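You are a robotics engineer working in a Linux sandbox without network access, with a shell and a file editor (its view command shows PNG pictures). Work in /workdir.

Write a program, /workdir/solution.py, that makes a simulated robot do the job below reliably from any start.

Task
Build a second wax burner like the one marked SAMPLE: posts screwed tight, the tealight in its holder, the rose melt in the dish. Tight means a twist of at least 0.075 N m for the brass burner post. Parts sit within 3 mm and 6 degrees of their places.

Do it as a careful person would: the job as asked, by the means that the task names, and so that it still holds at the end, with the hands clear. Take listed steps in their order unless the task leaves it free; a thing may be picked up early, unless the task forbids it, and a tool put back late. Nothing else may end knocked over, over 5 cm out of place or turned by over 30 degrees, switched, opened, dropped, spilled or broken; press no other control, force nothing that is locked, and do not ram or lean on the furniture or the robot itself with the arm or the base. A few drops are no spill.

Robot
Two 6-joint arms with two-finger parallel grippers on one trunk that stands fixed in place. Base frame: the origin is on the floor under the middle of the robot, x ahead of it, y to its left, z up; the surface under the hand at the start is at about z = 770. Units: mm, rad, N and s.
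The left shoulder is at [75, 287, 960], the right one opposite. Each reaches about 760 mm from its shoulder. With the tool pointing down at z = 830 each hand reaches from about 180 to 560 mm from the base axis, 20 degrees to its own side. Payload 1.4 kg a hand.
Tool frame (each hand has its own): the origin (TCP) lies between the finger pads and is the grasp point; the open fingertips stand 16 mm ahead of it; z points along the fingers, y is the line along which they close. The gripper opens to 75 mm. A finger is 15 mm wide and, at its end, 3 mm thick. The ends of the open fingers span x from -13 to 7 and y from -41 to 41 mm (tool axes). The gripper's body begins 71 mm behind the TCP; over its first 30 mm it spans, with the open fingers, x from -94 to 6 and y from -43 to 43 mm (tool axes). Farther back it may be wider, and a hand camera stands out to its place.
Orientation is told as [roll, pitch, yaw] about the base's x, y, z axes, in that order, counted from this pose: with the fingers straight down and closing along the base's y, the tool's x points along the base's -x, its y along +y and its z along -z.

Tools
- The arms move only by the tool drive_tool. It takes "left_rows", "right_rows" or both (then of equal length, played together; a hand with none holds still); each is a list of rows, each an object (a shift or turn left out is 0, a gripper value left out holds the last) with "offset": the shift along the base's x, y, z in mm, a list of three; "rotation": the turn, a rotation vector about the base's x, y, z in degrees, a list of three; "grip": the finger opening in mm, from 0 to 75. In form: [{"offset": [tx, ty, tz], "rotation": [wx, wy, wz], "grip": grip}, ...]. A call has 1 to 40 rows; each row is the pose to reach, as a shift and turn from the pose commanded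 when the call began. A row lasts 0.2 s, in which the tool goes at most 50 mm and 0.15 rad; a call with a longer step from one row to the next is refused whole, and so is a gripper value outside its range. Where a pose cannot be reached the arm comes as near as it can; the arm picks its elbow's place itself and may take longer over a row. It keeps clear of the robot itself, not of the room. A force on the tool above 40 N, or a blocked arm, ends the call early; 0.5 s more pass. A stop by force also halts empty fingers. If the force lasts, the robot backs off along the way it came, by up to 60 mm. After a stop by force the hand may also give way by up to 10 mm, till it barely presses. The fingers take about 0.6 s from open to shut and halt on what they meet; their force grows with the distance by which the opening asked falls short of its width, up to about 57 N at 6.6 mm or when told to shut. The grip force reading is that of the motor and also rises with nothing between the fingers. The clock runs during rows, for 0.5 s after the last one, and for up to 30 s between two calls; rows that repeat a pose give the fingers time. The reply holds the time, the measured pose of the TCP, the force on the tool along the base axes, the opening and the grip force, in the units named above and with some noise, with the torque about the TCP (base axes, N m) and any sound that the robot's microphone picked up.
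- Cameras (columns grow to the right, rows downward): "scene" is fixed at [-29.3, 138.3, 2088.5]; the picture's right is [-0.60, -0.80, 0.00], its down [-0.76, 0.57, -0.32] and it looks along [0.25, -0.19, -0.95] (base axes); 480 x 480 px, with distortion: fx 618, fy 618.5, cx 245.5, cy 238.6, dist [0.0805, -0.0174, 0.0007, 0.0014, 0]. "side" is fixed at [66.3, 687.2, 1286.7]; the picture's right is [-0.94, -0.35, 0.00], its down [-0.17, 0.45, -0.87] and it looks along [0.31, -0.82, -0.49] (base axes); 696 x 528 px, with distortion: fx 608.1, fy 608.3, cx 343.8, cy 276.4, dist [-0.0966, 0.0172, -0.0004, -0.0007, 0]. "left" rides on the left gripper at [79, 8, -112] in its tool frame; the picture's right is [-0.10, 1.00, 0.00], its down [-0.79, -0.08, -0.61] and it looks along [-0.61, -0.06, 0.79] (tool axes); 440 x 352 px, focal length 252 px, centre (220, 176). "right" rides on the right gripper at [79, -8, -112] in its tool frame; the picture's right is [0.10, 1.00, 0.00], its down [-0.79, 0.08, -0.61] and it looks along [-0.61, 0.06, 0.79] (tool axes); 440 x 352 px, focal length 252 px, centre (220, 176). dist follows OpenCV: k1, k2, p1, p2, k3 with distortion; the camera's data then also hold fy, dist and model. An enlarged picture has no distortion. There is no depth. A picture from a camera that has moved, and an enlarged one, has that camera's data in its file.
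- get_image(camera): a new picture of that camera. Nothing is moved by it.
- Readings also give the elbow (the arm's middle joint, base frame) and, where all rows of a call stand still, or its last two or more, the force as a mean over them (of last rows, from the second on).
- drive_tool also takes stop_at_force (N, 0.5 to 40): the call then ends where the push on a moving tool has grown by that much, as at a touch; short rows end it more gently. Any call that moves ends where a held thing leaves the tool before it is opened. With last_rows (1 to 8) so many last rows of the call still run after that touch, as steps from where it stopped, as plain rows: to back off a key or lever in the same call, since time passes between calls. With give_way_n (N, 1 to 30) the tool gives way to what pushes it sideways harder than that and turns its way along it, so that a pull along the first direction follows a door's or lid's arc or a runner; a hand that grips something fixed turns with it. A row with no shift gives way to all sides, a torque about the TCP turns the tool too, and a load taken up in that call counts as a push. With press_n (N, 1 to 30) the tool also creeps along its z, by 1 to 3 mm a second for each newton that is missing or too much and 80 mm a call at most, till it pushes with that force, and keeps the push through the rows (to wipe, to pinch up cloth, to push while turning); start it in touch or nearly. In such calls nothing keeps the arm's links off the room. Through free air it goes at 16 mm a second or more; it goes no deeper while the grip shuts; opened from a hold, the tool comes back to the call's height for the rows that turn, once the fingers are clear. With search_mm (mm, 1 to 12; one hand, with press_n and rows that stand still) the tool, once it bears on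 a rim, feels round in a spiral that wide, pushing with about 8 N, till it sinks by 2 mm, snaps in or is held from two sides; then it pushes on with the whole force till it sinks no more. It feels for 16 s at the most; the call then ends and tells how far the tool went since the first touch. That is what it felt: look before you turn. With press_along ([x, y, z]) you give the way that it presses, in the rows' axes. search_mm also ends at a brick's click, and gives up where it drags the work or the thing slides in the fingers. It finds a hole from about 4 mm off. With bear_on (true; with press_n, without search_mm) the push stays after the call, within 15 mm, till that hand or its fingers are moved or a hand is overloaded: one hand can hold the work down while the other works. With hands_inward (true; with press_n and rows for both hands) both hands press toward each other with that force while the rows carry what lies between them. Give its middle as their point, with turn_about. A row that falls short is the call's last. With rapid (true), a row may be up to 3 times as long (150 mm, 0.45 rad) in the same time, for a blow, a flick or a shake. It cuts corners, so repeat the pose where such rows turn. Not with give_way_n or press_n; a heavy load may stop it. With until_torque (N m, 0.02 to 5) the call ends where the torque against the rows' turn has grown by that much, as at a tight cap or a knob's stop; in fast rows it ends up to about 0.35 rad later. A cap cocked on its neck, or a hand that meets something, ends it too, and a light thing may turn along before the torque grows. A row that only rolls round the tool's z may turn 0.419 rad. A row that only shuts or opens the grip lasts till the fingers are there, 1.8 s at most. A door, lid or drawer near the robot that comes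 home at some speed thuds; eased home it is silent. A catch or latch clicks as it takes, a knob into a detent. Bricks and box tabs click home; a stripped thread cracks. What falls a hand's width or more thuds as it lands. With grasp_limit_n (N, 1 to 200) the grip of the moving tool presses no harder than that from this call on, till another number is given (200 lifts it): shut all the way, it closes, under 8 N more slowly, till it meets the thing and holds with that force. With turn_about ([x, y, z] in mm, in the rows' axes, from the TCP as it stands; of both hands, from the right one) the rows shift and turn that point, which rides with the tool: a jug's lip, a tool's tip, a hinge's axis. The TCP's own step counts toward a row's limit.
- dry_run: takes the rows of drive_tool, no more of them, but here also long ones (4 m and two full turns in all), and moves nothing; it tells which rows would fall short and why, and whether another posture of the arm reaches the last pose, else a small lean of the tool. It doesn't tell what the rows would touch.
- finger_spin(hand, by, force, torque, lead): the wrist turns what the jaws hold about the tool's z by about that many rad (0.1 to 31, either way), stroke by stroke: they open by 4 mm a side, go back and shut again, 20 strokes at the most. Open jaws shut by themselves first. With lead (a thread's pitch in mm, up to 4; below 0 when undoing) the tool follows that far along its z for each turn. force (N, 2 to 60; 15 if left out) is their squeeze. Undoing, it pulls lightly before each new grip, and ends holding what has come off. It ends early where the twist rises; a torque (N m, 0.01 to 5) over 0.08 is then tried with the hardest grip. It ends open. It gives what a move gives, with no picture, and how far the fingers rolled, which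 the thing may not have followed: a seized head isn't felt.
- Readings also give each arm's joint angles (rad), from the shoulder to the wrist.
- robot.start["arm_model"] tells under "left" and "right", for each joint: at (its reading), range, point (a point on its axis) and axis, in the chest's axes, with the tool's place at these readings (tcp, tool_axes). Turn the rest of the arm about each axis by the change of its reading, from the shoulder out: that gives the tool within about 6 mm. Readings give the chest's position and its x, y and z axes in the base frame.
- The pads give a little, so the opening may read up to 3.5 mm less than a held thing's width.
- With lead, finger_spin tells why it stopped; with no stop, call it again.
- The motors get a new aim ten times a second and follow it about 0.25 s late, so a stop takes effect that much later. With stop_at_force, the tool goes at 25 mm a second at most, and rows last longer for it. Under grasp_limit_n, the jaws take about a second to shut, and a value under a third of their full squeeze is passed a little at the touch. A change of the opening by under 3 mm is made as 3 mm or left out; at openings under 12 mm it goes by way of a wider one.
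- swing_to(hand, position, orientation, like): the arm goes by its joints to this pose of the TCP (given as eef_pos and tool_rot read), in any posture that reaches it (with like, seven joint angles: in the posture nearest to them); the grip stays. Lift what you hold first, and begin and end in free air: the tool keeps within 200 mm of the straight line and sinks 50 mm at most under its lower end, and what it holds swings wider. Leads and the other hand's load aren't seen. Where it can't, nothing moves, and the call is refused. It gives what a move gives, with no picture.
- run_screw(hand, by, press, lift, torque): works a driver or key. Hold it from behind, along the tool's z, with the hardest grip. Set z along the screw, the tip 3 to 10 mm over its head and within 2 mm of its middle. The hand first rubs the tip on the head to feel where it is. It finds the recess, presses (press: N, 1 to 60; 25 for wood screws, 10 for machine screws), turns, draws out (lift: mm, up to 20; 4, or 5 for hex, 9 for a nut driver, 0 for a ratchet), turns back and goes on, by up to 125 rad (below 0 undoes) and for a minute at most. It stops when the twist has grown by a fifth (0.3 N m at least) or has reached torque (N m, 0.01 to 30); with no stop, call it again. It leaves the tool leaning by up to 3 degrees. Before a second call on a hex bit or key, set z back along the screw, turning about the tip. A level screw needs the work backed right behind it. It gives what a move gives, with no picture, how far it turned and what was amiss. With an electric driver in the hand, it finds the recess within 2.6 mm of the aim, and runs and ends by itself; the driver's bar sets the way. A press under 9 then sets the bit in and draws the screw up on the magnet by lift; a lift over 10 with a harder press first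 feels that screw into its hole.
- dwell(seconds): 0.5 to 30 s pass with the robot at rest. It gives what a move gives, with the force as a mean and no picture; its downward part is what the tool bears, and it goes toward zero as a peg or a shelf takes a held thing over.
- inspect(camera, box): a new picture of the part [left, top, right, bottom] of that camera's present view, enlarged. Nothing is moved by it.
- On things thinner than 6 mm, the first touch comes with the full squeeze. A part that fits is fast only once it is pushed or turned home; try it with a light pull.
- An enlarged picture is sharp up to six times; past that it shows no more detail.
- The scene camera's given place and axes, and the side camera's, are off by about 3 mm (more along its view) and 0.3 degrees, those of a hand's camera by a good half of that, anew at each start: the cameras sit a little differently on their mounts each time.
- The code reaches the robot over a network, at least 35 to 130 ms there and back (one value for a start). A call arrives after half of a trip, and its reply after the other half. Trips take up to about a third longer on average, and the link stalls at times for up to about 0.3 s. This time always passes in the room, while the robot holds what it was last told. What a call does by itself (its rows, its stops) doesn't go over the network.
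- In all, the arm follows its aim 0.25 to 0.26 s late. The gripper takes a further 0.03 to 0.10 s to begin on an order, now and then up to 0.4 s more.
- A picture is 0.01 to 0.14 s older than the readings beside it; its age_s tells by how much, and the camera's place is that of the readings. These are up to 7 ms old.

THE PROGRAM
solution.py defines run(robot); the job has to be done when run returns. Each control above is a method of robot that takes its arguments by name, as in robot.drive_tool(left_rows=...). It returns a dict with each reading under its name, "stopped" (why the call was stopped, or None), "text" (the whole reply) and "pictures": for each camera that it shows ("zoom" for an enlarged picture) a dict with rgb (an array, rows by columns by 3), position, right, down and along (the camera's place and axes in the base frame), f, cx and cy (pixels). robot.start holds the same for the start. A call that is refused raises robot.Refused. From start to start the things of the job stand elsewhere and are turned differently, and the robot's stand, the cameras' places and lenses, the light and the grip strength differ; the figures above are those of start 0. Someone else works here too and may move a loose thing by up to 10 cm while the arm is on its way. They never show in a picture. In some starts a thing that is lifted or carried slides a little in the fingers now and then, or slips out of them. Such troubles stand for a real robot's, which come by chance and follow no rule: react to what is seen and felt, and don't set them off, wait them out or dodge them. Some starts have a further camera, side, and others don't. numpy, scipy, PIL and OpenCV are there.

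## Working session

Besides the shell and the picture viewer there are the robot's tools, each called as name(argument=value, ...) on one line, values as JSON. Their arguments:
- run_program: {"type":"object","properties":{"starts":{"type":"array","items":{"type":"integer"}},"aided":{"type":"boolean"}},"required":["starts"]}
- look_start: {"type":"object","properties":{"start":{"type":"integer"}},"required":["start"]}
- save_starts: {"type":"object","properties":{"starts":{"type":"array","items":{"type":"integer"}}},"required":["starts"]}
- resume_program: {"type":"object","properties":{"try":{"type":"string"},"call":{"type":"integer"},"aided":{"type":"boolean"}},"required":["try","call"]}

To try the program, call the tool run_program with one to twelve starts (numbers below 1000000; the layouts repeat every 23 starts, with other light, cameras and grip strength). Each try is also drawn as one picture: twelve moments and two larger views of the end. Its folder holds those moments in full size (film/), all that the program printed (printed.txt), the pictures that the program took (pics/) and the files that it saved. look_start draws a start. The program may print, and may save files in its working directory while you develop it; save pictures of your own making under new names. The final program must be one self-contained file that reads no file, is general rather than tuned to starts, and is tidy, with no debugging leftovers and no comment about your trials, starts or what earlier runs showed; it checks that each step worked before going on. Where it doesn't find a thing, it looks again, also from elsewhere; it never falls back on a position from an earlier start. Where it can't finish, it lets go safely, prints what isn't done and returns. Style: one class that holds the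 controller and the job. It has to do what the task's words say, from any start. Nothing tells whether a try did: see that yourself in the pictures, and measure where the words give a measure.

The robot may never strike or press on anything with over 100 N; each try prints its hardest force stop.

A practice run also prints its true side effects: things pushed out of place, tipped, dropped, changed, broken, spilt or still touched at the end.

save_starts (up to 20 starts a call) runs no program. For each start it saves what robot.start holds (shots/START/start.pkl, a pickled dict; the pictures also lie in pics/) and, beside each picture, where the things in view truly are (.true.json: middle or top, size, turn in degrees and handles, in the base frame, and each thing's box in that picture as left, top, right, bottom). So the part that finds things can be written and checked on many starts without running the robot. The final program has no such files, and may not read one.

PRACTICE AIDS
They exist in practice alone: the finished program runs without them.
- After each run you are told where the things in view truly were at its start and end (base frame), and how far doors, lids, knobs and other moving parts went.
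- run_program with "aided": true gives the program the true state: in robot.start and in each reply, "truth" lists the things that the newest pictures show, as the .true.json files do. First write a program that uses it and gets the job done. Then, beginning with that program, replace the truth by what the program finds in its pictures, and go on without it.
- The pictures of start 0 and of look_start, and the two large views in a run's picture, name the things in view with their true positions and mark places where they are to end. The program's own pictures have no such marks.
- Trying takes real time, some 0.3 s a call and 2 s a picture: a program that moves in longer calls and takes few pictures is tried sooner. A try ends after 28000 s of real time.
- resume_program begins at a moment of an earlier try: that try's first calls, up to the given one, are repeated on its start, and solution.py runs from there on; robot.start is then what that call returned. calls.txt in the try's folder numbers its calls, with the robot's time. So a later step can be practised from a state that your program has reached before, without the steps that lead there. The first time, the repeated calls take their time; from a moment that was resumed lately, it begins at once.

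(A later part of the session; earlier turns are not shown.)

View /workdir/dev/t.png

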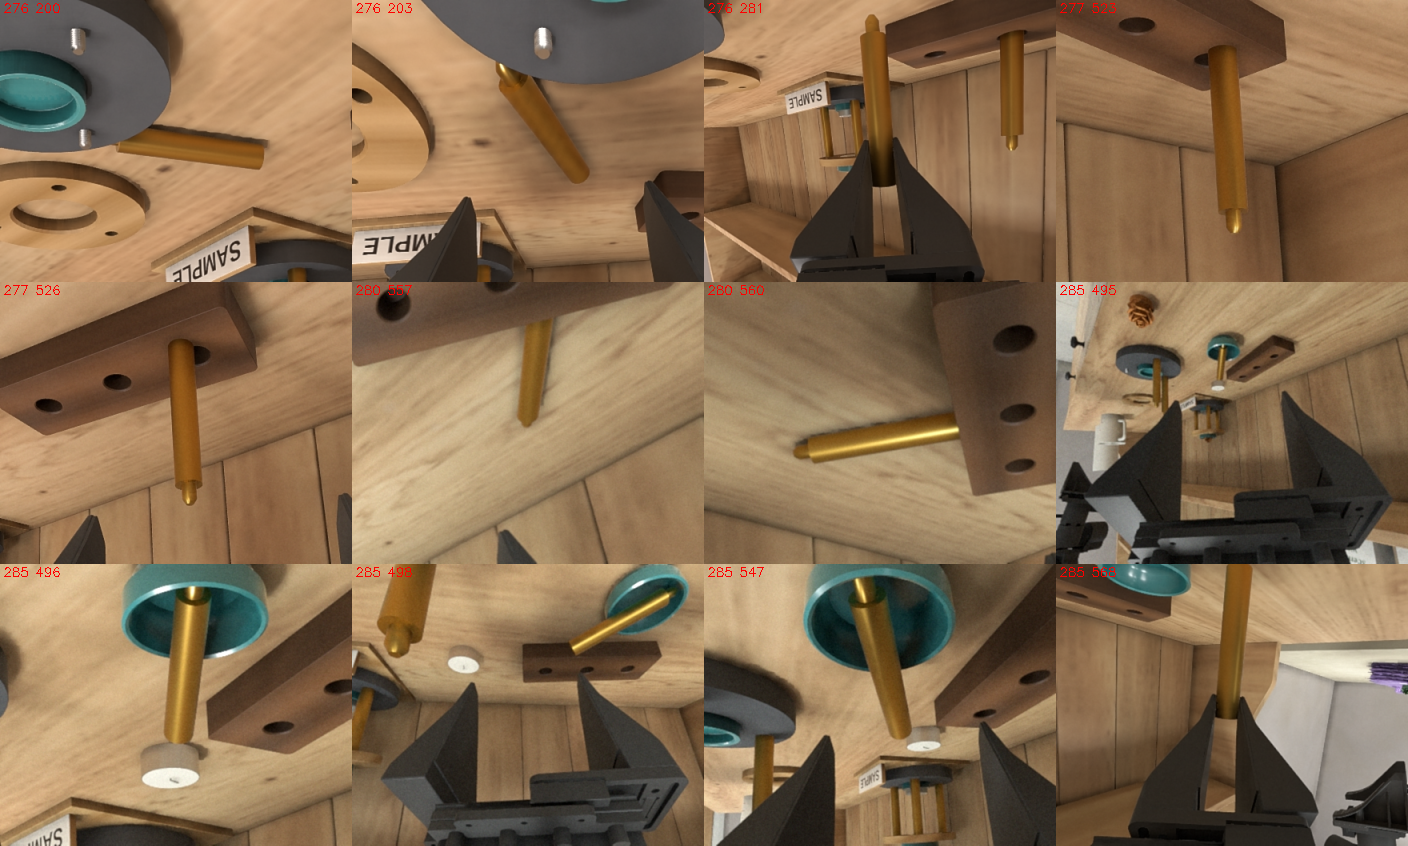

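```bash
cd /workdir; wc -l src/*.py; cat src/a_geometry.py src/b_vision.py
```

```text
   232 src/a_geometry.py
   401 src/b_vision.py
   316 src/c_motion.py
   308 src/d_finding.py
   239 src/e_planning.py
   438 src/f_job.py
  1934 total
"""Builds a wax burner like the sample: posts, tealight, ring, dish and rose melt.

Lengths are in mm. A pose is a 4 x 4 matrix. A stance is a hand's pose written as
(x, y, z, heading, tilt, bank), the angles in degrees; a positive tilt points the
fingers forward along the heading. A part's pose has its origin in the middle of its foot.
"""
from itertools import product
from types import SimpleNamespace as Record

import cv2
import numpy as np
from scipy.ndimage import binary_fill_holes
from scipy.optimize import least_squares
from scipy.sparse import coo_matrix
from scipy.sparse.csgraph import dijkstra
from scipy.spatial import cKDTree
from scipy.spatial.transform import Rotation

TABLE = 770.0
SIDES = {'left': 1, 'right': -1}
DOWN = np.diag([-1.0, 1.0, -1.0])


class Trouble(Exception):
    """A step that did not work out."""


# ---------------------------------------------------------------- poses

def pose(place=(0, 0, 0), turn=(0, 0, 0)):
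    """The pose with this origin and this rotation vector or matrix."""
    turn = np.asarray(turn, float)
    result = np.eye(4)
    result[:3, :3] = turn if turn.ndim == 2 else cv2.Rodrigues(turn)[0]
    result[:3, 3] = place
    return result


def upright(x, y, z=TABLE, yaw=0.0):
    return pose((x, y, z), (0, 0, np.radians(yaw)))


def lying(x, y, z, yaw, lean=90.0):
    """The pose of a part on its side, with its top toward the yaw."""
    return upright(x, y, z, yaw) @ pose(turn=(0, np.radians(lean), 0))


def levelled(frame, z):
    return upright(*frame[:2, 3], z, yaw_of(frame))


def inverse(frame):
    return pose(-frame[:3, :3].T @ frame[:3, 3], frame[:3, :3].T)


def carry(frame, points):
    return np.asarray(points, float) @ frame[:3, :3].T + frame[:3, 3]


def twist(frame):
    """A pose as six numbers: its origin and its rotation vector."""
    return np.r_[frame[:3, 3], Rotation.from_matrix(frame[:3, :3]).as_rotvec()]


def yaw_of(frame):
    return np.degrees(np.arctan2(frame[1, 0], frame[0, 0]))


def lean_of(frame):
    return np.degrees(np.arccos(np.clip(frame[2, 2], -1, 1)))


def wrap(angle, period=360):
    return (angle + period / 2) % period - period / 2


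def unit(heading):
    return np.stack([np.cos(np.radians(heading)), np.sin(np.radians(heading)), 0 * np.asarray(heading)], -1)


def gap(one, other):
    """The level distance between two poses."""
    return np.linalg.norm(one[:2, 3] - other[:2, 3])


def sighted_miss(eye, point, goal):
    """Where a point seems to lie from a goal if it is at the goal's height, and how that changes per mm of height."""
    ray = (point - eye) / (point[2] - eye[2])
    return point - goal - ray * (point - goal)[2], ray


def frames(stances):
    stances = np.asarray(stances, float)
    flat = stances.reshape(-1, 6)
    result = np.tile(np.eye(4), (len(flat), 1, 1))
    result[:, :3, :3] = Rotation.from_euler('ZYX', flat[:, 3:] * [1, -1, 1], degrees=True).as_matrix() @ DOWN
    result[:, :3, 3] = flat[:, :3]
    return result.reshape(stances.shape[:-1] + (4, 4))


def stance_of(frame):
    return np.r_[frame[:3, 3], Rotation.from_matrix(frame[:3, :3] @ DOWN).as_euler('ZYX', degrees=True) * [1, -1, 1]]


def shifted(stance, shift):
    return stance + np.r_[shift, 0, 0, 0]


def between(stances, step, turn):
    """Stances along the line through the given ones, at most so many mm and degrees apart."""
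    result = []
    for one, other in zip(stances, stances[1:]):
        way = other - one
        count = int(max(np.linalg.norm(way[:3]) / step, np.linalg.norm(way[3:]) / turn)) + 1
        result.extend(one + way * (i + 1) / count for i in range(count))
    return np.array(result)


def cheapest_way(places, costs, first, last, spacing):
    """The numbers of the places of a lattice along which the way costs least; None if all ways are barred."""
    pairs = cKDTree(places).query_pairs(1.8 * spacing, output_type='ndarray')
    pairs = pairs[np.isfinite(costs[pairs]).all(1)]
    weights = np.linalg.norm(places[pairs[:, 0]] - places[pairs[:, 1]], axis=1) * costs[pairs].sum(1)
    onward = dijkstra(coo_matrix((weights, pairs.T), (len(places),) * 2), False, last, True)[1]
    way = [first]
    while way[-1] not in (last, -9999):
        way.append(onward[way[-1]])
    return way if way[-1] == last else None


def sway(top, depth, radius):
    """Shifts that go round a small circle while they sink from a height to a depth."""
    rows = np.arange(30)
    return (np.interp(rows, (0, 5, 24, 29), (0, radius, radius, 0))[:, None] * unit(60.0 * rows)
            + np.outer(np.interp(rows, (0, 24), (top, -depth)), (0, 0, 1)))


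# ---------------------------------------------------------------- the arm

UPPER_ARM, FOREARM, BEND, WRIST_LINK = 264.0, np.hypot(245, 60), np.arctan2(60, 245), 74.0
WRIST = np.array([-44.0, 0.0, -166.3])
JOINT_LOW = np.array([-2.0, -1.5, 0.52, -1.52, -1.4, -2.03])
JOINT_HIGH = np.array([2.0, 2.0, 2.8, 1.52, 1.4, 2.03])


def solve_arm(side, tools):
    """Joint angles for tool poses (NaN out of reach), and balls (x, y, z, r) round the arm."""
    axes = tools[:, :3, :3]
    shoulder = np.array([60.0, 300.0 * side, 960.0])
    wrist = tools[:, :3, 3] + axes @ WRIST
    azimuth = np.arctan2(wrist[:, 1] - shoulder[1], wrist[:, 0] - shoulder[0])
    ahead, across = unit(np.degrees(azimuth)), unit(np.degrees(azimuth) + 90)
    sway = np.sum(axes[:, :, 2] * across, 1)
    link = axes[:, :, 2] - across * sway[:, None]
    link /= np.linalg.norm(link, axis=1, keepdims=True)
    outward = np.cross(link, across)
    knuckle = wrist - WRIST_LINK * link
    far, high = np.sum((knuckle - shoulder) * ahead, 1) - 20, knuckle[:, 2] - shoulder[2]
    span = np.hypot(far, high)
    with np.errstate(invalid='ignore'):
        upper = np.arctan2(high, far) + np.arccos((UPPER_ARM ** 2 + span ** 2 - FOREARM ** 2) / (2 * UPPER_ARM * span))
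    fore = np.arctan2(high - UPPER_ARM * np.sin(upper), far - UPPER_ARM * np.cos(upper)) - BEND
    angles = np.c_[azimuth, np.pi / 2 - upper, upper - fore, fore - np.arctan2(link[:, 2], np.sum(link * ahead, 1)),
                   np.arcsin(sway), np.arctan2(-np.sum(axes[:, :, 1] * outward, 1), -np.sum(axes[:, :, 0] * outward, 1))]
    elbow = shoulder + ahead * (20 + UPPER_ARM * np.cos(upper))[:, None] + np.outer(UPPER_ARM * np.sin(upper), [0, 0, 1])
    balls = [(knuckle + 18 * across, 36), (knuckle - 18 * across, 36), (wrist + 60 * outward, 39), (wrist, 34),
             ((wrist + knuckle) / 2 + 45 * outward, 30)]
    balls += [(knuckle + (elbow - knuckle) * share, 38) for share in (0.2, 0.4, 0.7)]
    return angles, np.stack([np.c_[middle, np.full(len(tools), radius)] for middle, radius in balls], 1)


def tool_at(side, angles):
    return (pose((60, 300 * side, 960), (0, 0, angles[0])) @ pose((20, 0, 0), (0, angles[1], 0))
            @ pose((0, 0, UPPER_ARM), (0, angles[2] - np.pi / 2, 0)) @ pose((245, 0, 60), (0, angles[3] - np.pi / 2, 0))
            @ pose((0, 0, -WRIST_LINK), (angles[4], 0, 0)) @ pose(turn=(0, 0, angles[5])) @ pose(WRIST, DOWN))


def sag(angles):
    """How far the joints give under the arm's own weight."""
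    _, lift, elbow, pitch, sway, _ = angles.T
    none = 0 * lift
    return np.radians([none, 0.53 * np.sin(lift), none, 0.83 * np.sin(lift + elbow + pitch), -0.64 * np.sin(sway), none]).T


def stand(side, errors):
    """An arm's errors are six joint offsets, then a shift and a lean of its shoulder; this gives the latter as a pose."""
    shoulder = np.array([60.0, 300.0 * side, 960.0])
    return pose(shoulder + errors[6:9], (*errors[9:], 0)) @ pose(-shoulder)


def true_tool(side, angles, errors):
    return stand(side, errors) @ tool_at(side, angles + errors[:6] + sag(angles))


# A finger is a flat web; for each depth along the tool's z: its back edge's x and its thickness.
WEB = [(16, -6, 3), (5, -15, 5), (-7, -26, 8), (-20, -37, 12), (-35, -50, 16), (-46, -72, 19), (-56, -94, 20),
       (-68, -94, 20)]


def finger_points(opening):
    return np.array([(x, side * (opening / 2 + out), z) for side in (1, -1) for z, back, thick in WEB
                     for x in np.linspace(6, back, 2 + (6 - back) // 18) for out in (0, thick)])


def hand_balls(opening):
    """Balls (x, y, z, r) in the tool's frame that stand for the fingers, the gripper and its camera."""
    body = [(x, y, -71, 0) for x in np.linspace(6, -94, 7) for y in np.linspace(-43, 43, 6)]
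    body += [(x, y, -92, 20) for x in (-14, -74) for y in (-24, 24)] + [(-44, 0, -120, 34)]
    camera = [(x, y, z, 1) for x, z in ((88.5, -104.7), (69.5, -119.3), (103.1, -123.7), (84.1, -138.3)) for y in (-20, 0, 20)]
    camera += [(48, 0, -122, 12), (22, 0, -126, 12)]
    fingers = finger_points(opening)
    return np.vstack([np.c_[fingers, np.zeros(len(fingers))], body, camera])


def prism(frame, top, radius=0.0, half=(0, 0), bottom=0.0):
    """An obstacle: an upright box with rounded sides, as a row of numbers."""
    return [*frame[:2, 3], np.radians(yaw_of(frame)), *half, radius, bottom, top]


def distances(balls, prisms):
    """For each set of balls, the least distance to any of the obstacles."""
    x, y, z, radius = np.moveaxis(balls.astype(np.float32), -1, 0)
    least = np.full(len(balls), 99.0)
    for px, py, yaw, half_x, half_y, rounding, bottom, top in np.array(prisms, np.float32):
        along = np.abs((x - px) * np.cos(yaw) + (y - py) * np.sin(yaw)) - half_x
        across = np.abs((y - py) * np.cos(yaw) - (x - px) * np.sin(yaw)) - half_y
        level = np.hypot(along.clip(0), across.clip(0)) + np.maximum(along, across).clip(None, 0) - rounding
        high = np.maximum(z - top, bottom - z)
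        apart = np.hypot(level.clip(0), high.clip(0)) + np.maximum(level, high).clip(None, 0)
        least = np.minimum(least, (apart - radius).min(1))
    return least


# ---------------------------------------------------------------- the parts

def shape(radius, height, rims=(), walls=(), lines=(), solids=(), paint=(), around=(), ragged=False, fuzz=0.12):
    """What a thing looks like, in its own frame.

    rims: circles (x, y, z, r); walls: upright cylinders (x, y, r, low, high); lines: pairs of points;
    solids: tubes (x, y, inner r, r, low, high) that hide what is behind them;
    paint: pairs of a tone and points that have it; around: points that lack the first tone;
    ragged: it is known by its rough silhouette, then by its round foot; fuzz: how far its seen radius may be off.
    """
    return Record(radius=radius, height=height, rims=list(rims), walls=list(walls), lines=list(lines),
                  solids=list(solids), paint=list(paint), around=np.array(around, float), ragged=ragged, fuzz=fuzz)


def circle(radius, z, count=12, x=0.0, y=0.0):
    return [x, y, z] + radius * unit(np.linspace(0, 360, count, endpoint=False))


def circles(*rings):
    return np.vstack([circle(*ring) for ring in rings])


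def box(xs, ys, zs):
    return np.array(list(product(xs, ys, zs)), float)


def loop(*corners):
    return list(zip(corners, corners[1:] + corners[:1]))


def joined(model, additions):
    """A shape together with others, each given with its upright pose in the first one's frame."""
    result = shape(**vars(model))
    for other, frame in additions:
        def moved(x, y):
            return carry(frame, (x, y, 0))[:2]

        lift = frame[2, 3]
        result.rims += [(*moved(x, y), z + lift, radius) for x, y, z, radius in other.rims if not other.ragged]
        result.walls += [(*moved(x, y), radius, low + lift, high + lift) for x, y, radius, low, high in other.walls]
        result.solids += [(*moved(x, y), *radii, low + lift, high + lift) for x, y, *radii, low, high in other.solids]
        result.paint += [(tone, carry(frame, points)) for tone, points in other.paint]
        result.height = max(result.height, other.height + lift)
    return result


# Mean and spread of (brightness, red over green, green over blue), as logarithms relative to the counter's wood.
TONES = {
    'slate': ((-0.55, -0.20, -0.29), (0.28, 0.06, 0.08)),
    'teal': ((-0.45, -0.80, -0.28), (0.45, 0.25, 0.12)),
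    'white': ((0.15, -0.18, -0.23), (0.30, 0.06, 0.07)),
    'wax': ((-0.50, 0.29, 0.38), (0.40, 0.09, 0.14)),
    'brass': ((-0.55, 0.20, 0.70), (0.35, 0.08, 0.17)),
    'walnut': ((-0.60, 0.13, 0.03), (0.22, 0.05, 0.09)),
    'pale': ((0.05, 0.02, 0.09), (0.25, 0.05, 0.06)),
}
STUDS = circle(46, 0, 3)[:, :2]
SHAPES = {
    'base': shape(64, 29, rims=[(0, 0, 19, 64), (0, 0, 1.5, 64), (0, 0, 19.4, 25.6)],
                  solids=[(0, 0, 26, 64, 1.5, 19)],
                  paint=[('slate', circles((58, 20), (64, 9), (33, 20, 8), (10, 18, 4)))], around=circle(80, 10)),
    'holder': shape(24, 14, rims=[(0, 0, 13.8, 23.9), (0, 0, 14, 21), (0, 0, 0.3, 23.8)],
                    solids=[(0, 0, 21, 23.8, 0.3, 13.8), (0, 0, 0, 23.8, 0.3, 5)],
                    paint=[('teal', circles((22, 14), (24, 7), (10, 14, 6)))], around=circles((33, 7), (30, 17))),
    'tealight': shape(19, 16, rims=[(0, 0, 16.1, 18.7), (0, 0, 0, 18.9)], walls=[(0, 0, 18.9, 2, 14)],
                      solids=[(0, 0, 0, 18.7, 0, 16)], fuzz=0.35,
                      paint=[('white', circles((14, 16), (7, 16, 6)))], around=circle(28, 18)),
    'post': shape(7.5, 96, rims=[(0, 0, 84.5, 7.5), (0, 0, 0.3, 7.5)], walls=[(0, 0, 7.5, 2, 83), (0, 0, 3.3, 86, 91)],
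                  solids=[(0, 0, 0, 7.5, 0.3, 84.5), (0, 0, 0, 3.3, 84, 93)],
                  paint=[('brass', np.vstack([circle(7.5, z, 5) for z in range(5, 80, 14)]))], around=circle(5, -11, 5)),
    'post foot': shape(7.5, 12, rims=[(0, 0, 0.3, 7.5)], walls=[(0, 0, 7.5, 2, 12)], solids=[(0, 0, 0, 7.5, 0.3, 84.5)],
                       paint=[('brass', circles((7.5, 3, 16), (7.5, 8, 16)))], around=circles((7.5, -3, 16), (7.5, -7, 16))),
    'ring': shape(60, 11, rims=[(0, 0, 11, 59.9), (0, 0, 0.3, 59.9), (0, 0, 11, 29.45), (0, 0, 0.3, 27.45)]
                  + [(x, y, 11, 4.3) for x, y in STUDS], solids=[(0, 0, 29.4, 59.9, 0.3, 11), (0, 0, 27.45, 59.9, 0.3, 9)],
                  paint=[('pale', circles((55, 11), (35, 11, 8)))]),
    'dish': shape(31.5, 24, rims=[(0, 0, 24, 31.25), (0, 0, 24, 28.15), (0, 0, 12.1, 30.9), (0, 0, 0, 22)],
                  solids=[(0, 0, 28.15, 30.9, 12.1, 24), (0, 0, 0, 22, 0, 4), (0, 0, 24, 26, 6, 12.1)],
                  paint=[('teal', circles((29.5, 24), (31, 16), (16, 24, 6)))], around=circle(41, 20)),
    'rose': shape(17, 34, rims=[(0, 0, 0, 14.5), (0, 0, 10, 15.8), (0, 0, 21, 16.4), (0, 0, 28, 13.2), (0, 0, 33.5, 6)],
                  solids=[(0, 0, 0, 13, 1, 26)], ragged=True, fuzz=0.6,
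                  paint=[('wax', circles((14.3, 5, 8), (14.3, 18, 8), (8, 28, 6)))], around=circle(27, 18)),
    'rose foot': shape(14.5, 6, rims=[(0, 0, 1, 14.5)], walls=[(0, 0, 14.5, 1.5, 4)], fuzz=0.3,
                       solids=[(0, 0, 0, 14.4, 1, 5), (0, 0, 0, 15.8, 9, 26)]),
< truncated lines 325-377 >
...  for one, other in np.array(lines, float):
        length = np.linalg.norm(other - one)
        points.append(np.linspace(one, other, int(np.clip(length / 2.5, 5, 40))))
        ways.append(np.tile((other - one) / length, (len(points[-1]), 1)))
    points, ways = np.vstack(points), np.vstack(ways)
    if model.ragged:
        rays = (points - eye) @ np.linalg.svd([eye])[2].T
        outer = np.sort(cv2.convexHull(np.float32(rays[:, 1:] / rays[:, :1]) * 100, returnPoints=False).ravel())
        return points[outer], ways[outer]
    return points, ways


def hidden(points, eye, things):
    """Which points lie behind one of the things, each a shape and its pose."""
    result = np.zeros(points.shape[:-1], bool)
    for model, frame in things:
        local = carry(inverse(frame), points)
        ray = carry(inverse(frame), eye) - local
        rise = np.where(np.abs(ray[..., 2]) < 1e-6, 1e-6, ray[..., 2])
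        for x, y, inner, outer, low, high in model.solids:
            ends = np.sort([(low + 0.15 - local[..., 2]) / rise, (high - 0.15 - local[..., 2]) / rise], 0).clip(0, 1)
            start, way = local[..., :2] - [x, y], ray[..., :2]
            nearest = np.clip(-np.sum(start * way, -1) / np.sum(way * way, -1), *ends)
            spans = np.linalg.norm(start + np.stack([*ends, nearest])[..., None] * way, axis=-1)
            result |= (ends[1] > ends[0]) & (spans[2] < outer - 0.15) & (spans[:2].max(0) > inner + 0.15)
    return result


# ---------------------------------------------------------------- pictures

def project(view, points):
    """Array coordinates (column, row) of points given in the base frame."""
    local = carry(view.inward, points)
    return view.centre + view.focal * local[..., :2] / np.maximum(local[..., 2:], 1.0)


def sample(image, pixels):
    """An image's values at these array coordinates; zero outside."""
    count = pixels.size // 2
    rows = np.zeros((count // 1000 + 1, 1000, 2), np.float32)
    rows.reshape(-1, 2)[:count] = pixels.reshape(-1, 2)
    values = cv2.remap(image, rows, None, cv2.INTER_LINEAR)
    return values.reshape(rows.size // 2, -1)[:count].reshape(pixels.shape[:-1] + image.shape[2:])


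def make_view(picture, camera, tool, opening):
    """A picture with its camera's pose, its tones, and the pixels that the fingers leave free."""
    colours = cv2.GaussianBlur(picture['rgb'].astype(np.float32) / 255, (0, 0), 0.7)
    view = Record(lab=cv2.cvtColor(colours, cv2.COLOR_RGB2LAB), camera=camera, inward=inverse(camera),
                  focal=picture['f'], centre=np.array([picture['cx'], picture['cy']]) - 0.5,
                  free=np.zeros(colours.shape[:2], np.float32), tones={})
    view.free[2:-2, 2:-2] = 1
    pieces = [[(x, side * (opening / 2 + out), z + 1.5) for z, back, thick in pair for x in (8, back - 2)
               for out in (-1.5, thick + 3)] for side in (1, -1) for pair in zip(WEB, WEB[1:])]
    for piece in pieces + [list(product((8, -94), (-55, 55), (-54, -90)))]:
        cv2.fillConvexPoly(view.free, cv2.convexHull(project(view, carry(tool, piece)).astype(np.int32)), 0)
    view.logs = np.log(colours + 0.03) @ np.float32([[0.3, 1, 0], [0.5, -1, 1], [0.2, 0, -1]])
    return view


def without(view, things):
    """A copy of a view in which some things, each a shape and its pose, are blanked out."""
    view = Record(**{**vars(view), 'free': view.free.copy(), 'tones': {}})
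    for model, frame in things:
        points = carry(frame, circles((model.radius + 2, 0), (model.radius + 2, model.height)))
        if carry(view.inward, points)[:, 2].min() > 20:
            cv2.fillConvexPoly(view.free, cv2.convexHull(project(view, points).astype(np.int32)), 0)
    return view


def wood_tone(view):
    logs = view.logs[view.free > 0]
    woody = (logs[:, 1] > 0.08) & (logs[:, 2] > 0.08)
    return np.median(logs[woody] if woody.any() else logs, 0)


def toned(view, tone):
    """How much each pixel has this tone, from 0 to 1."""
    if tone not in view.tones:
        mean, spread = np.float32(TONES[tone])
        view.tones[tone] = view.free / (1 + (np.sum(((view.logs - view.wood - mean) / spread) ** 2, -1) / 4) ** 3)
    return view.tones[tone]


def pixels_per_mm(view, frame):
    return view.focal / max(carry(view.inward, frame[:3, 3])[2], 50)


def contrasts(view, model, frame):
    """The image in which to look for a shape's edges."""
    if not model.ragged:
        return view.lab
    brush = cv2.getStructuringElement(cv2.MORPH_ELLIPSE, (2 * int(2 * pixels_per_mm(view, frame)) + 1,) * 2)
    blob = cv2.morphologyEx(np.uint8(toned(view, model.paint[0][0]) > 0.25), cv2.MORPH_CLOSE, brush)
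    return cv2.GaussianBlur(np.dstack([20 * binary_fill_holes(blob).astype(np.float32)] * 3), (0, 0), 1)


def edge_normals(view, points, ways):
    pixels = project(view, points)
    along = project(view, points + 0.1 * ways) - pixels
    return pixels, along[..., ::-1] * [1, -1] / (np.linalg.norm(along, axis=-1, keepdims=True) + 1e-9)


def paint_scores(view, model, frame, shifts, others=()):
    """For each shift of a shape, how well the picture's tones bear it out, from 0 to 1."""
    def share(tone, points, covers):
        """The share of the points in view that have the tone; a few unseen ones count against it."""
        points = carry(frame, points)
        points = points[~hidden(points, view.camera[:3, 3], covers)]
        if not len(points):
            return np.full(len(shifts), 0.5)
        pixels = project(view, points + shifts[:, None])
        return sample(toned(view, tone), pixels).mean(1) / sample(view.free, pixels).mean(1).clip(0.6)

    score = np.mean([share(tone, points, [(model, frame), *others]) for tone, points in model.paint], 0)
    return score * (1 - share(model.paint[0][0], model.around, [(model, frame)])) ** 2 if len(model.around) else score


def edge_scores(view, model, frame, shifts, slack, others=()):
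    """For each shift of a shape, how well the picture's edges bear it out, from 0 to 1."""
    eye = view.camera[:3, 3]
    points, ways = outline(model, carry(inverse(frame), eye))
    points, ways = carry(frame, points), ways @ frame[:3, :3].T
    shown = ~hidden(points, eye, [(model, frame)])
    points = points[shown] + shifts[:, None]
    pixels, normals = edge_normals(view, points, ways[shown])
    blur = max(0.6, slack * pixels_per_mm(view, frame))
    soft = cv2.GaussianBlur(contrasts(view, model, frame), (0, 0), blur)
    strength = np.linalg.norm(sample(soft, pixels + blur * normals) - sample(soft, pixels - blur * normals), axis=-1)
    shown = (sample(view.free, pixels) > 0.99) & ~hidden(points, eye, others)
    return np.mean(np.where(shown, strength / (strength + 8), 0.12), 1)


def grid(half_x, half_y, step):
    xs, ys = (step * np.arange(-round(half / step), round(half / step) + 1) for half in (half_x, half_y))
    return np.array([(x, y, 0) for x in xs for y in ys], float)


def likely_poses(view, model, guesses, shifts, others=(), count=3):
    """The poses, among all shifts of all guesses, at which a shape is most likely; the best come first."""
    scores = np.array([paint_scores(view, model, guess, shifts, others) for guess in guesses])
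    if model.paint[0][0] == 'pale':
        tops = shape(0, 0, rims=[rim for rim in model.rims if rim[:3] == (0, 0, 11)])
        scores = np.sqrt(scores) * 1.6 * np.array([edge_scores(view, tops, guess, shifts, 1.6, others) for guess in guesses])
    places = np.array([guess[:3, 3] + shifts for guess in guesses])
    result = []
    while len(result) < count and scores.max() > 0.3:
        which, shift = np.unravel_index(np.argmax(scores), scores.shape)
        result.append(pose(shifts[shift]) @ guesses[which])
        scores[np.linalg.norm(places - places[which, shift], axis=2) < max(15, model.radius / 2)] = 0
    return result


def slide(view, model, frame, shifts, others=()):
    """The pose shifted to where the picture's edges and tones bear a shape out best."""
    scores = edge_scores(view, model, frame, shifts, 0.9, others) * (0.3 + paint_scores(view, model, frame, shifts, others))
    return pose(shifts[np.argmax(scores)]) @ frame


def turn_to_marks(view, marks, frame, others=()):
    """The pose turned so that its three marks (studs, posts or holes) lie where the picture shows them."""
    shifts = circle(46, 0, 360) @ frame[:3, :3].T
    total = sum(np.roll(paint_scores(view, mark, frame, shifts, others) / 2 if mark.paint else 0 * shifts[:, 0], -120 * i)
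                + np.roll(edge_scores(view, mark, frame, shifts, 0.5, others), -120 * i) for i, mark in enumerate(marks))
    turns = np.arange(-60, 61)
    return frame @ upright(0, 0, 0, turns[np.argmax(total[turns] * (1 - np.abs(turns) / 2000))])


def fit(view, model, guess, spread, others=(), reach=2.5):
    """Moves a shape from its guessed pose onto the picture's edges.

    spread: how far the guess may be off along and about its own axes (mm, degrees).
    Gives the pose, the share of the edge points in view that match, and the share that is in view.
    """
    stiffness = np.diag(1 / np.r_[spread[:3], np.radians(spread[3:]), model.fuzz / max(model.radius, 1)] ** 2)
    frame, swell, scale, eye = guess, 0.0, pixels_per_mm(view, guess), view.camera[:3, 3]
    image, least = contrasts(view, model, guess), max(1.5, (2.5 if model.ragged else 0.6) * scale)

    def placed(points, step):
        return carry(frame @ pose(step[:3], step[3:6]), points * (1 + (swell + step[6]) * np.array([1, 1, 0])))

    for width in np.geomspace(max(reach * scale, least), least, 6):
        points, ways = outline(model, carry(inverse(frame), eye))
        world = carry(frame, points)
        pixels, normals = edge_normals(view, placed(points, np.zeros(7)), ways @ frame[:3, :3].T)
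        facing = ~hidden(world, eye, [(model, frame)])
        shown = facing & (sample(view.free, pixels) > 0.99) & ~hidden(world, eye, others)
        if shown.sum() < 10:
            return Record(pose=guess, match=0.0, shown=0.0, doubt=np.eye(6))
        points, normals = points[shown], normals[shown]
        found, trust = seek_edges(image, pixels[shown], normals, width)
        for noise in np.maximum(width / np.array([2, 3, 5, 7]), least / 5):
            misses = np.array([np.sum((project(view, placed(points, step)) - found) * normals, 1)
                               for step in 1e-4 * np.eye(8, 7, -1)])
            slopes, miss = (misses[1:] - misses[0]) / 1e-4, misses[0]
            weighed = slopes * trust / (noise ** 2 + miss ** 2) / 4
            step = np.linalg.solve(weighed @ slopes.T + stiffness,
                                   -weighed @ miss - stiffness @ np.r_[twist(inverse(guess) @ frame), swell])
            frame, swell = frame @ pose(step[:3], step[3:6]), swell + step[6]
    stiffness[:6] /= 1000
    if model.ragged:
        foot = fit(view, SHAPES['rose foot'], frame, spread, others, 2)
        frame = foot.pose if foot.match > 0.6 and foot.shown > 0.5 else frame
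    return Record(pose=frame, match=np.mean(trust * (np.abs(miss) < 0.45 * least)), shown=shown.sum() / facing.sum(),
                  doubt=np.linalg.inv(weighed @ slopes.T + stiffness)[:6, :6])


def seek_edges(image, pixels, normals, width):
    """For each point the best edge within so many pixels along its normal, and how far to trust it."""
    offsets, blur = np.linspace(-width, width, 25), max(0.7, width / 8)
    spots = pixels[:, None] + normals[:, None] * offsets[:, None]
    across, along = blur * normals[:, None], normals[:, None, ::-1] * [blur, -blur]
    change = sum(side * sample(image, spots + side * across + step * along) for side in (1, -1) for step in (-1.5, 0, 1.5))
    profile = np.linalg.norm(change, axis=2) / 3
    middle = profile[:, 1:-1]
    merit = (middle >= profile[:, :-2]) * (middle > profile[:, 2:]) * middle / (middle + 8)
    best = np.argmax(merit * np.exp(-0.7 * (offsets[1:-1] / width) ** 2), 1)
    before, peak, after = (profile[np.arange(len(best)), best + i] for i in range(3))
    shift = offsets[best + 1] + width / 24 * ((before - after) / np.minimum(before - 2 * peak + after, -1e-6)).clip(-1, 1)
    return pixels + normals * shift[:, None], np.clip(peak / 5, 0, 1) ** 2 * (merit.max(1) > 0)


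def examine(view, model, guesses, shifts, spread, others=(), marks=None):
    """Finds a shape in a view; gives the best fit with a score from 0 to 1, or None."""
    best = None
    for frame in likely_poses(view, model, guesses, shifts, others):
        ray = frame[:3, 3] - view.camera[:3, 3]
        depths = np.outer(np.arange(-(spread[2] // 5), spread[2] // 5 + 1), 10 * ray / np.linalg.norm(ray))
        frame = slide(view, model, frame, np.vstack([grid(12, 12, 1.5) + depth for depth in depths]), others)
        if marks:
            frame = fit(view, model, frame, [*spread[:5], 0.1], others, 2.5 + spread[3] / 2).pose
            frame = turn_to_marks(view, marks, frame, others)
        seen = fit(view, model, frame, spread, others, 2.5 + (0 if marks else spread[5] / 2))
        seen.score = seen.match * painted(view, model, seen.pose, others) * min(1, seen.shown / 0.4)
        if best is None or seen.score > best.score:
            best = seen
    return best


def painted(view, model, frame, others):
    return min(1, paint_scores(view, model, frame, np.zeros((1, 3)), others)[0] / 0.45)


def place_freely(sights, model, middle, steepest):
    """The poses near a point, at any lean, that views from different sides bear out; the best come first.

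    sights: pairs of a view and the things that may hide the shape in it.
    """
    step, shifts = np.degrees(8 / max(model.radius, model.height / 2)), box(*[np.arange(-9, 10, 3)] * 3)
    ranked = []
    for lean in np.linspace(0, steepest, int(steepest / step) + 2):
        for way in np.linspace(0, 360, int(360 * np.sin(np.radians(lean)) / step) + 1, endpoint=False):
            frame = pose(middle, np.radians(lean) * unit(way)) @ pose((0, 0, -model.height / 2))
            scores = np.prod([0.3 + paint_scores(view, model, frame, shifts, others) for view, others in sights], 0)
            likely = shifts[np.argsort(-scores)[:len(shifts) if model.paint[0][0] == 'pale' else 40]]
            scores = np.prod([edge_scores(view, model, frame, likely, 1.8) for view, _ in sights], 0) * -np.sort(-scores)[:len(likely)]
            ranked.append((scores.max(), pose(likely[np.argmax(scores)]) @ frame))
    results = []
    for _, frame in sorted(ranked, key=lambda pair: -pair[0])[:8]:
        for view, others in sights * 3:
            frame = fit(view, model, frame, (3, 3, 3, 5, 5, 0.01), others, 3).pose
        fits = [(fit(view, model, frame, (0.4, 0.4, 0.4, 0.5, 0.5, 0.01), others, 1), view, others) for view, others in sights]
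        results.append((frame, np.mean([seen.match * painted(view, model, frame, others) for seen, view, others in fits])))
    return [frame for frame, score in sorted(results, key=lambda pair: -pair[1]) if score > 0.45]
```

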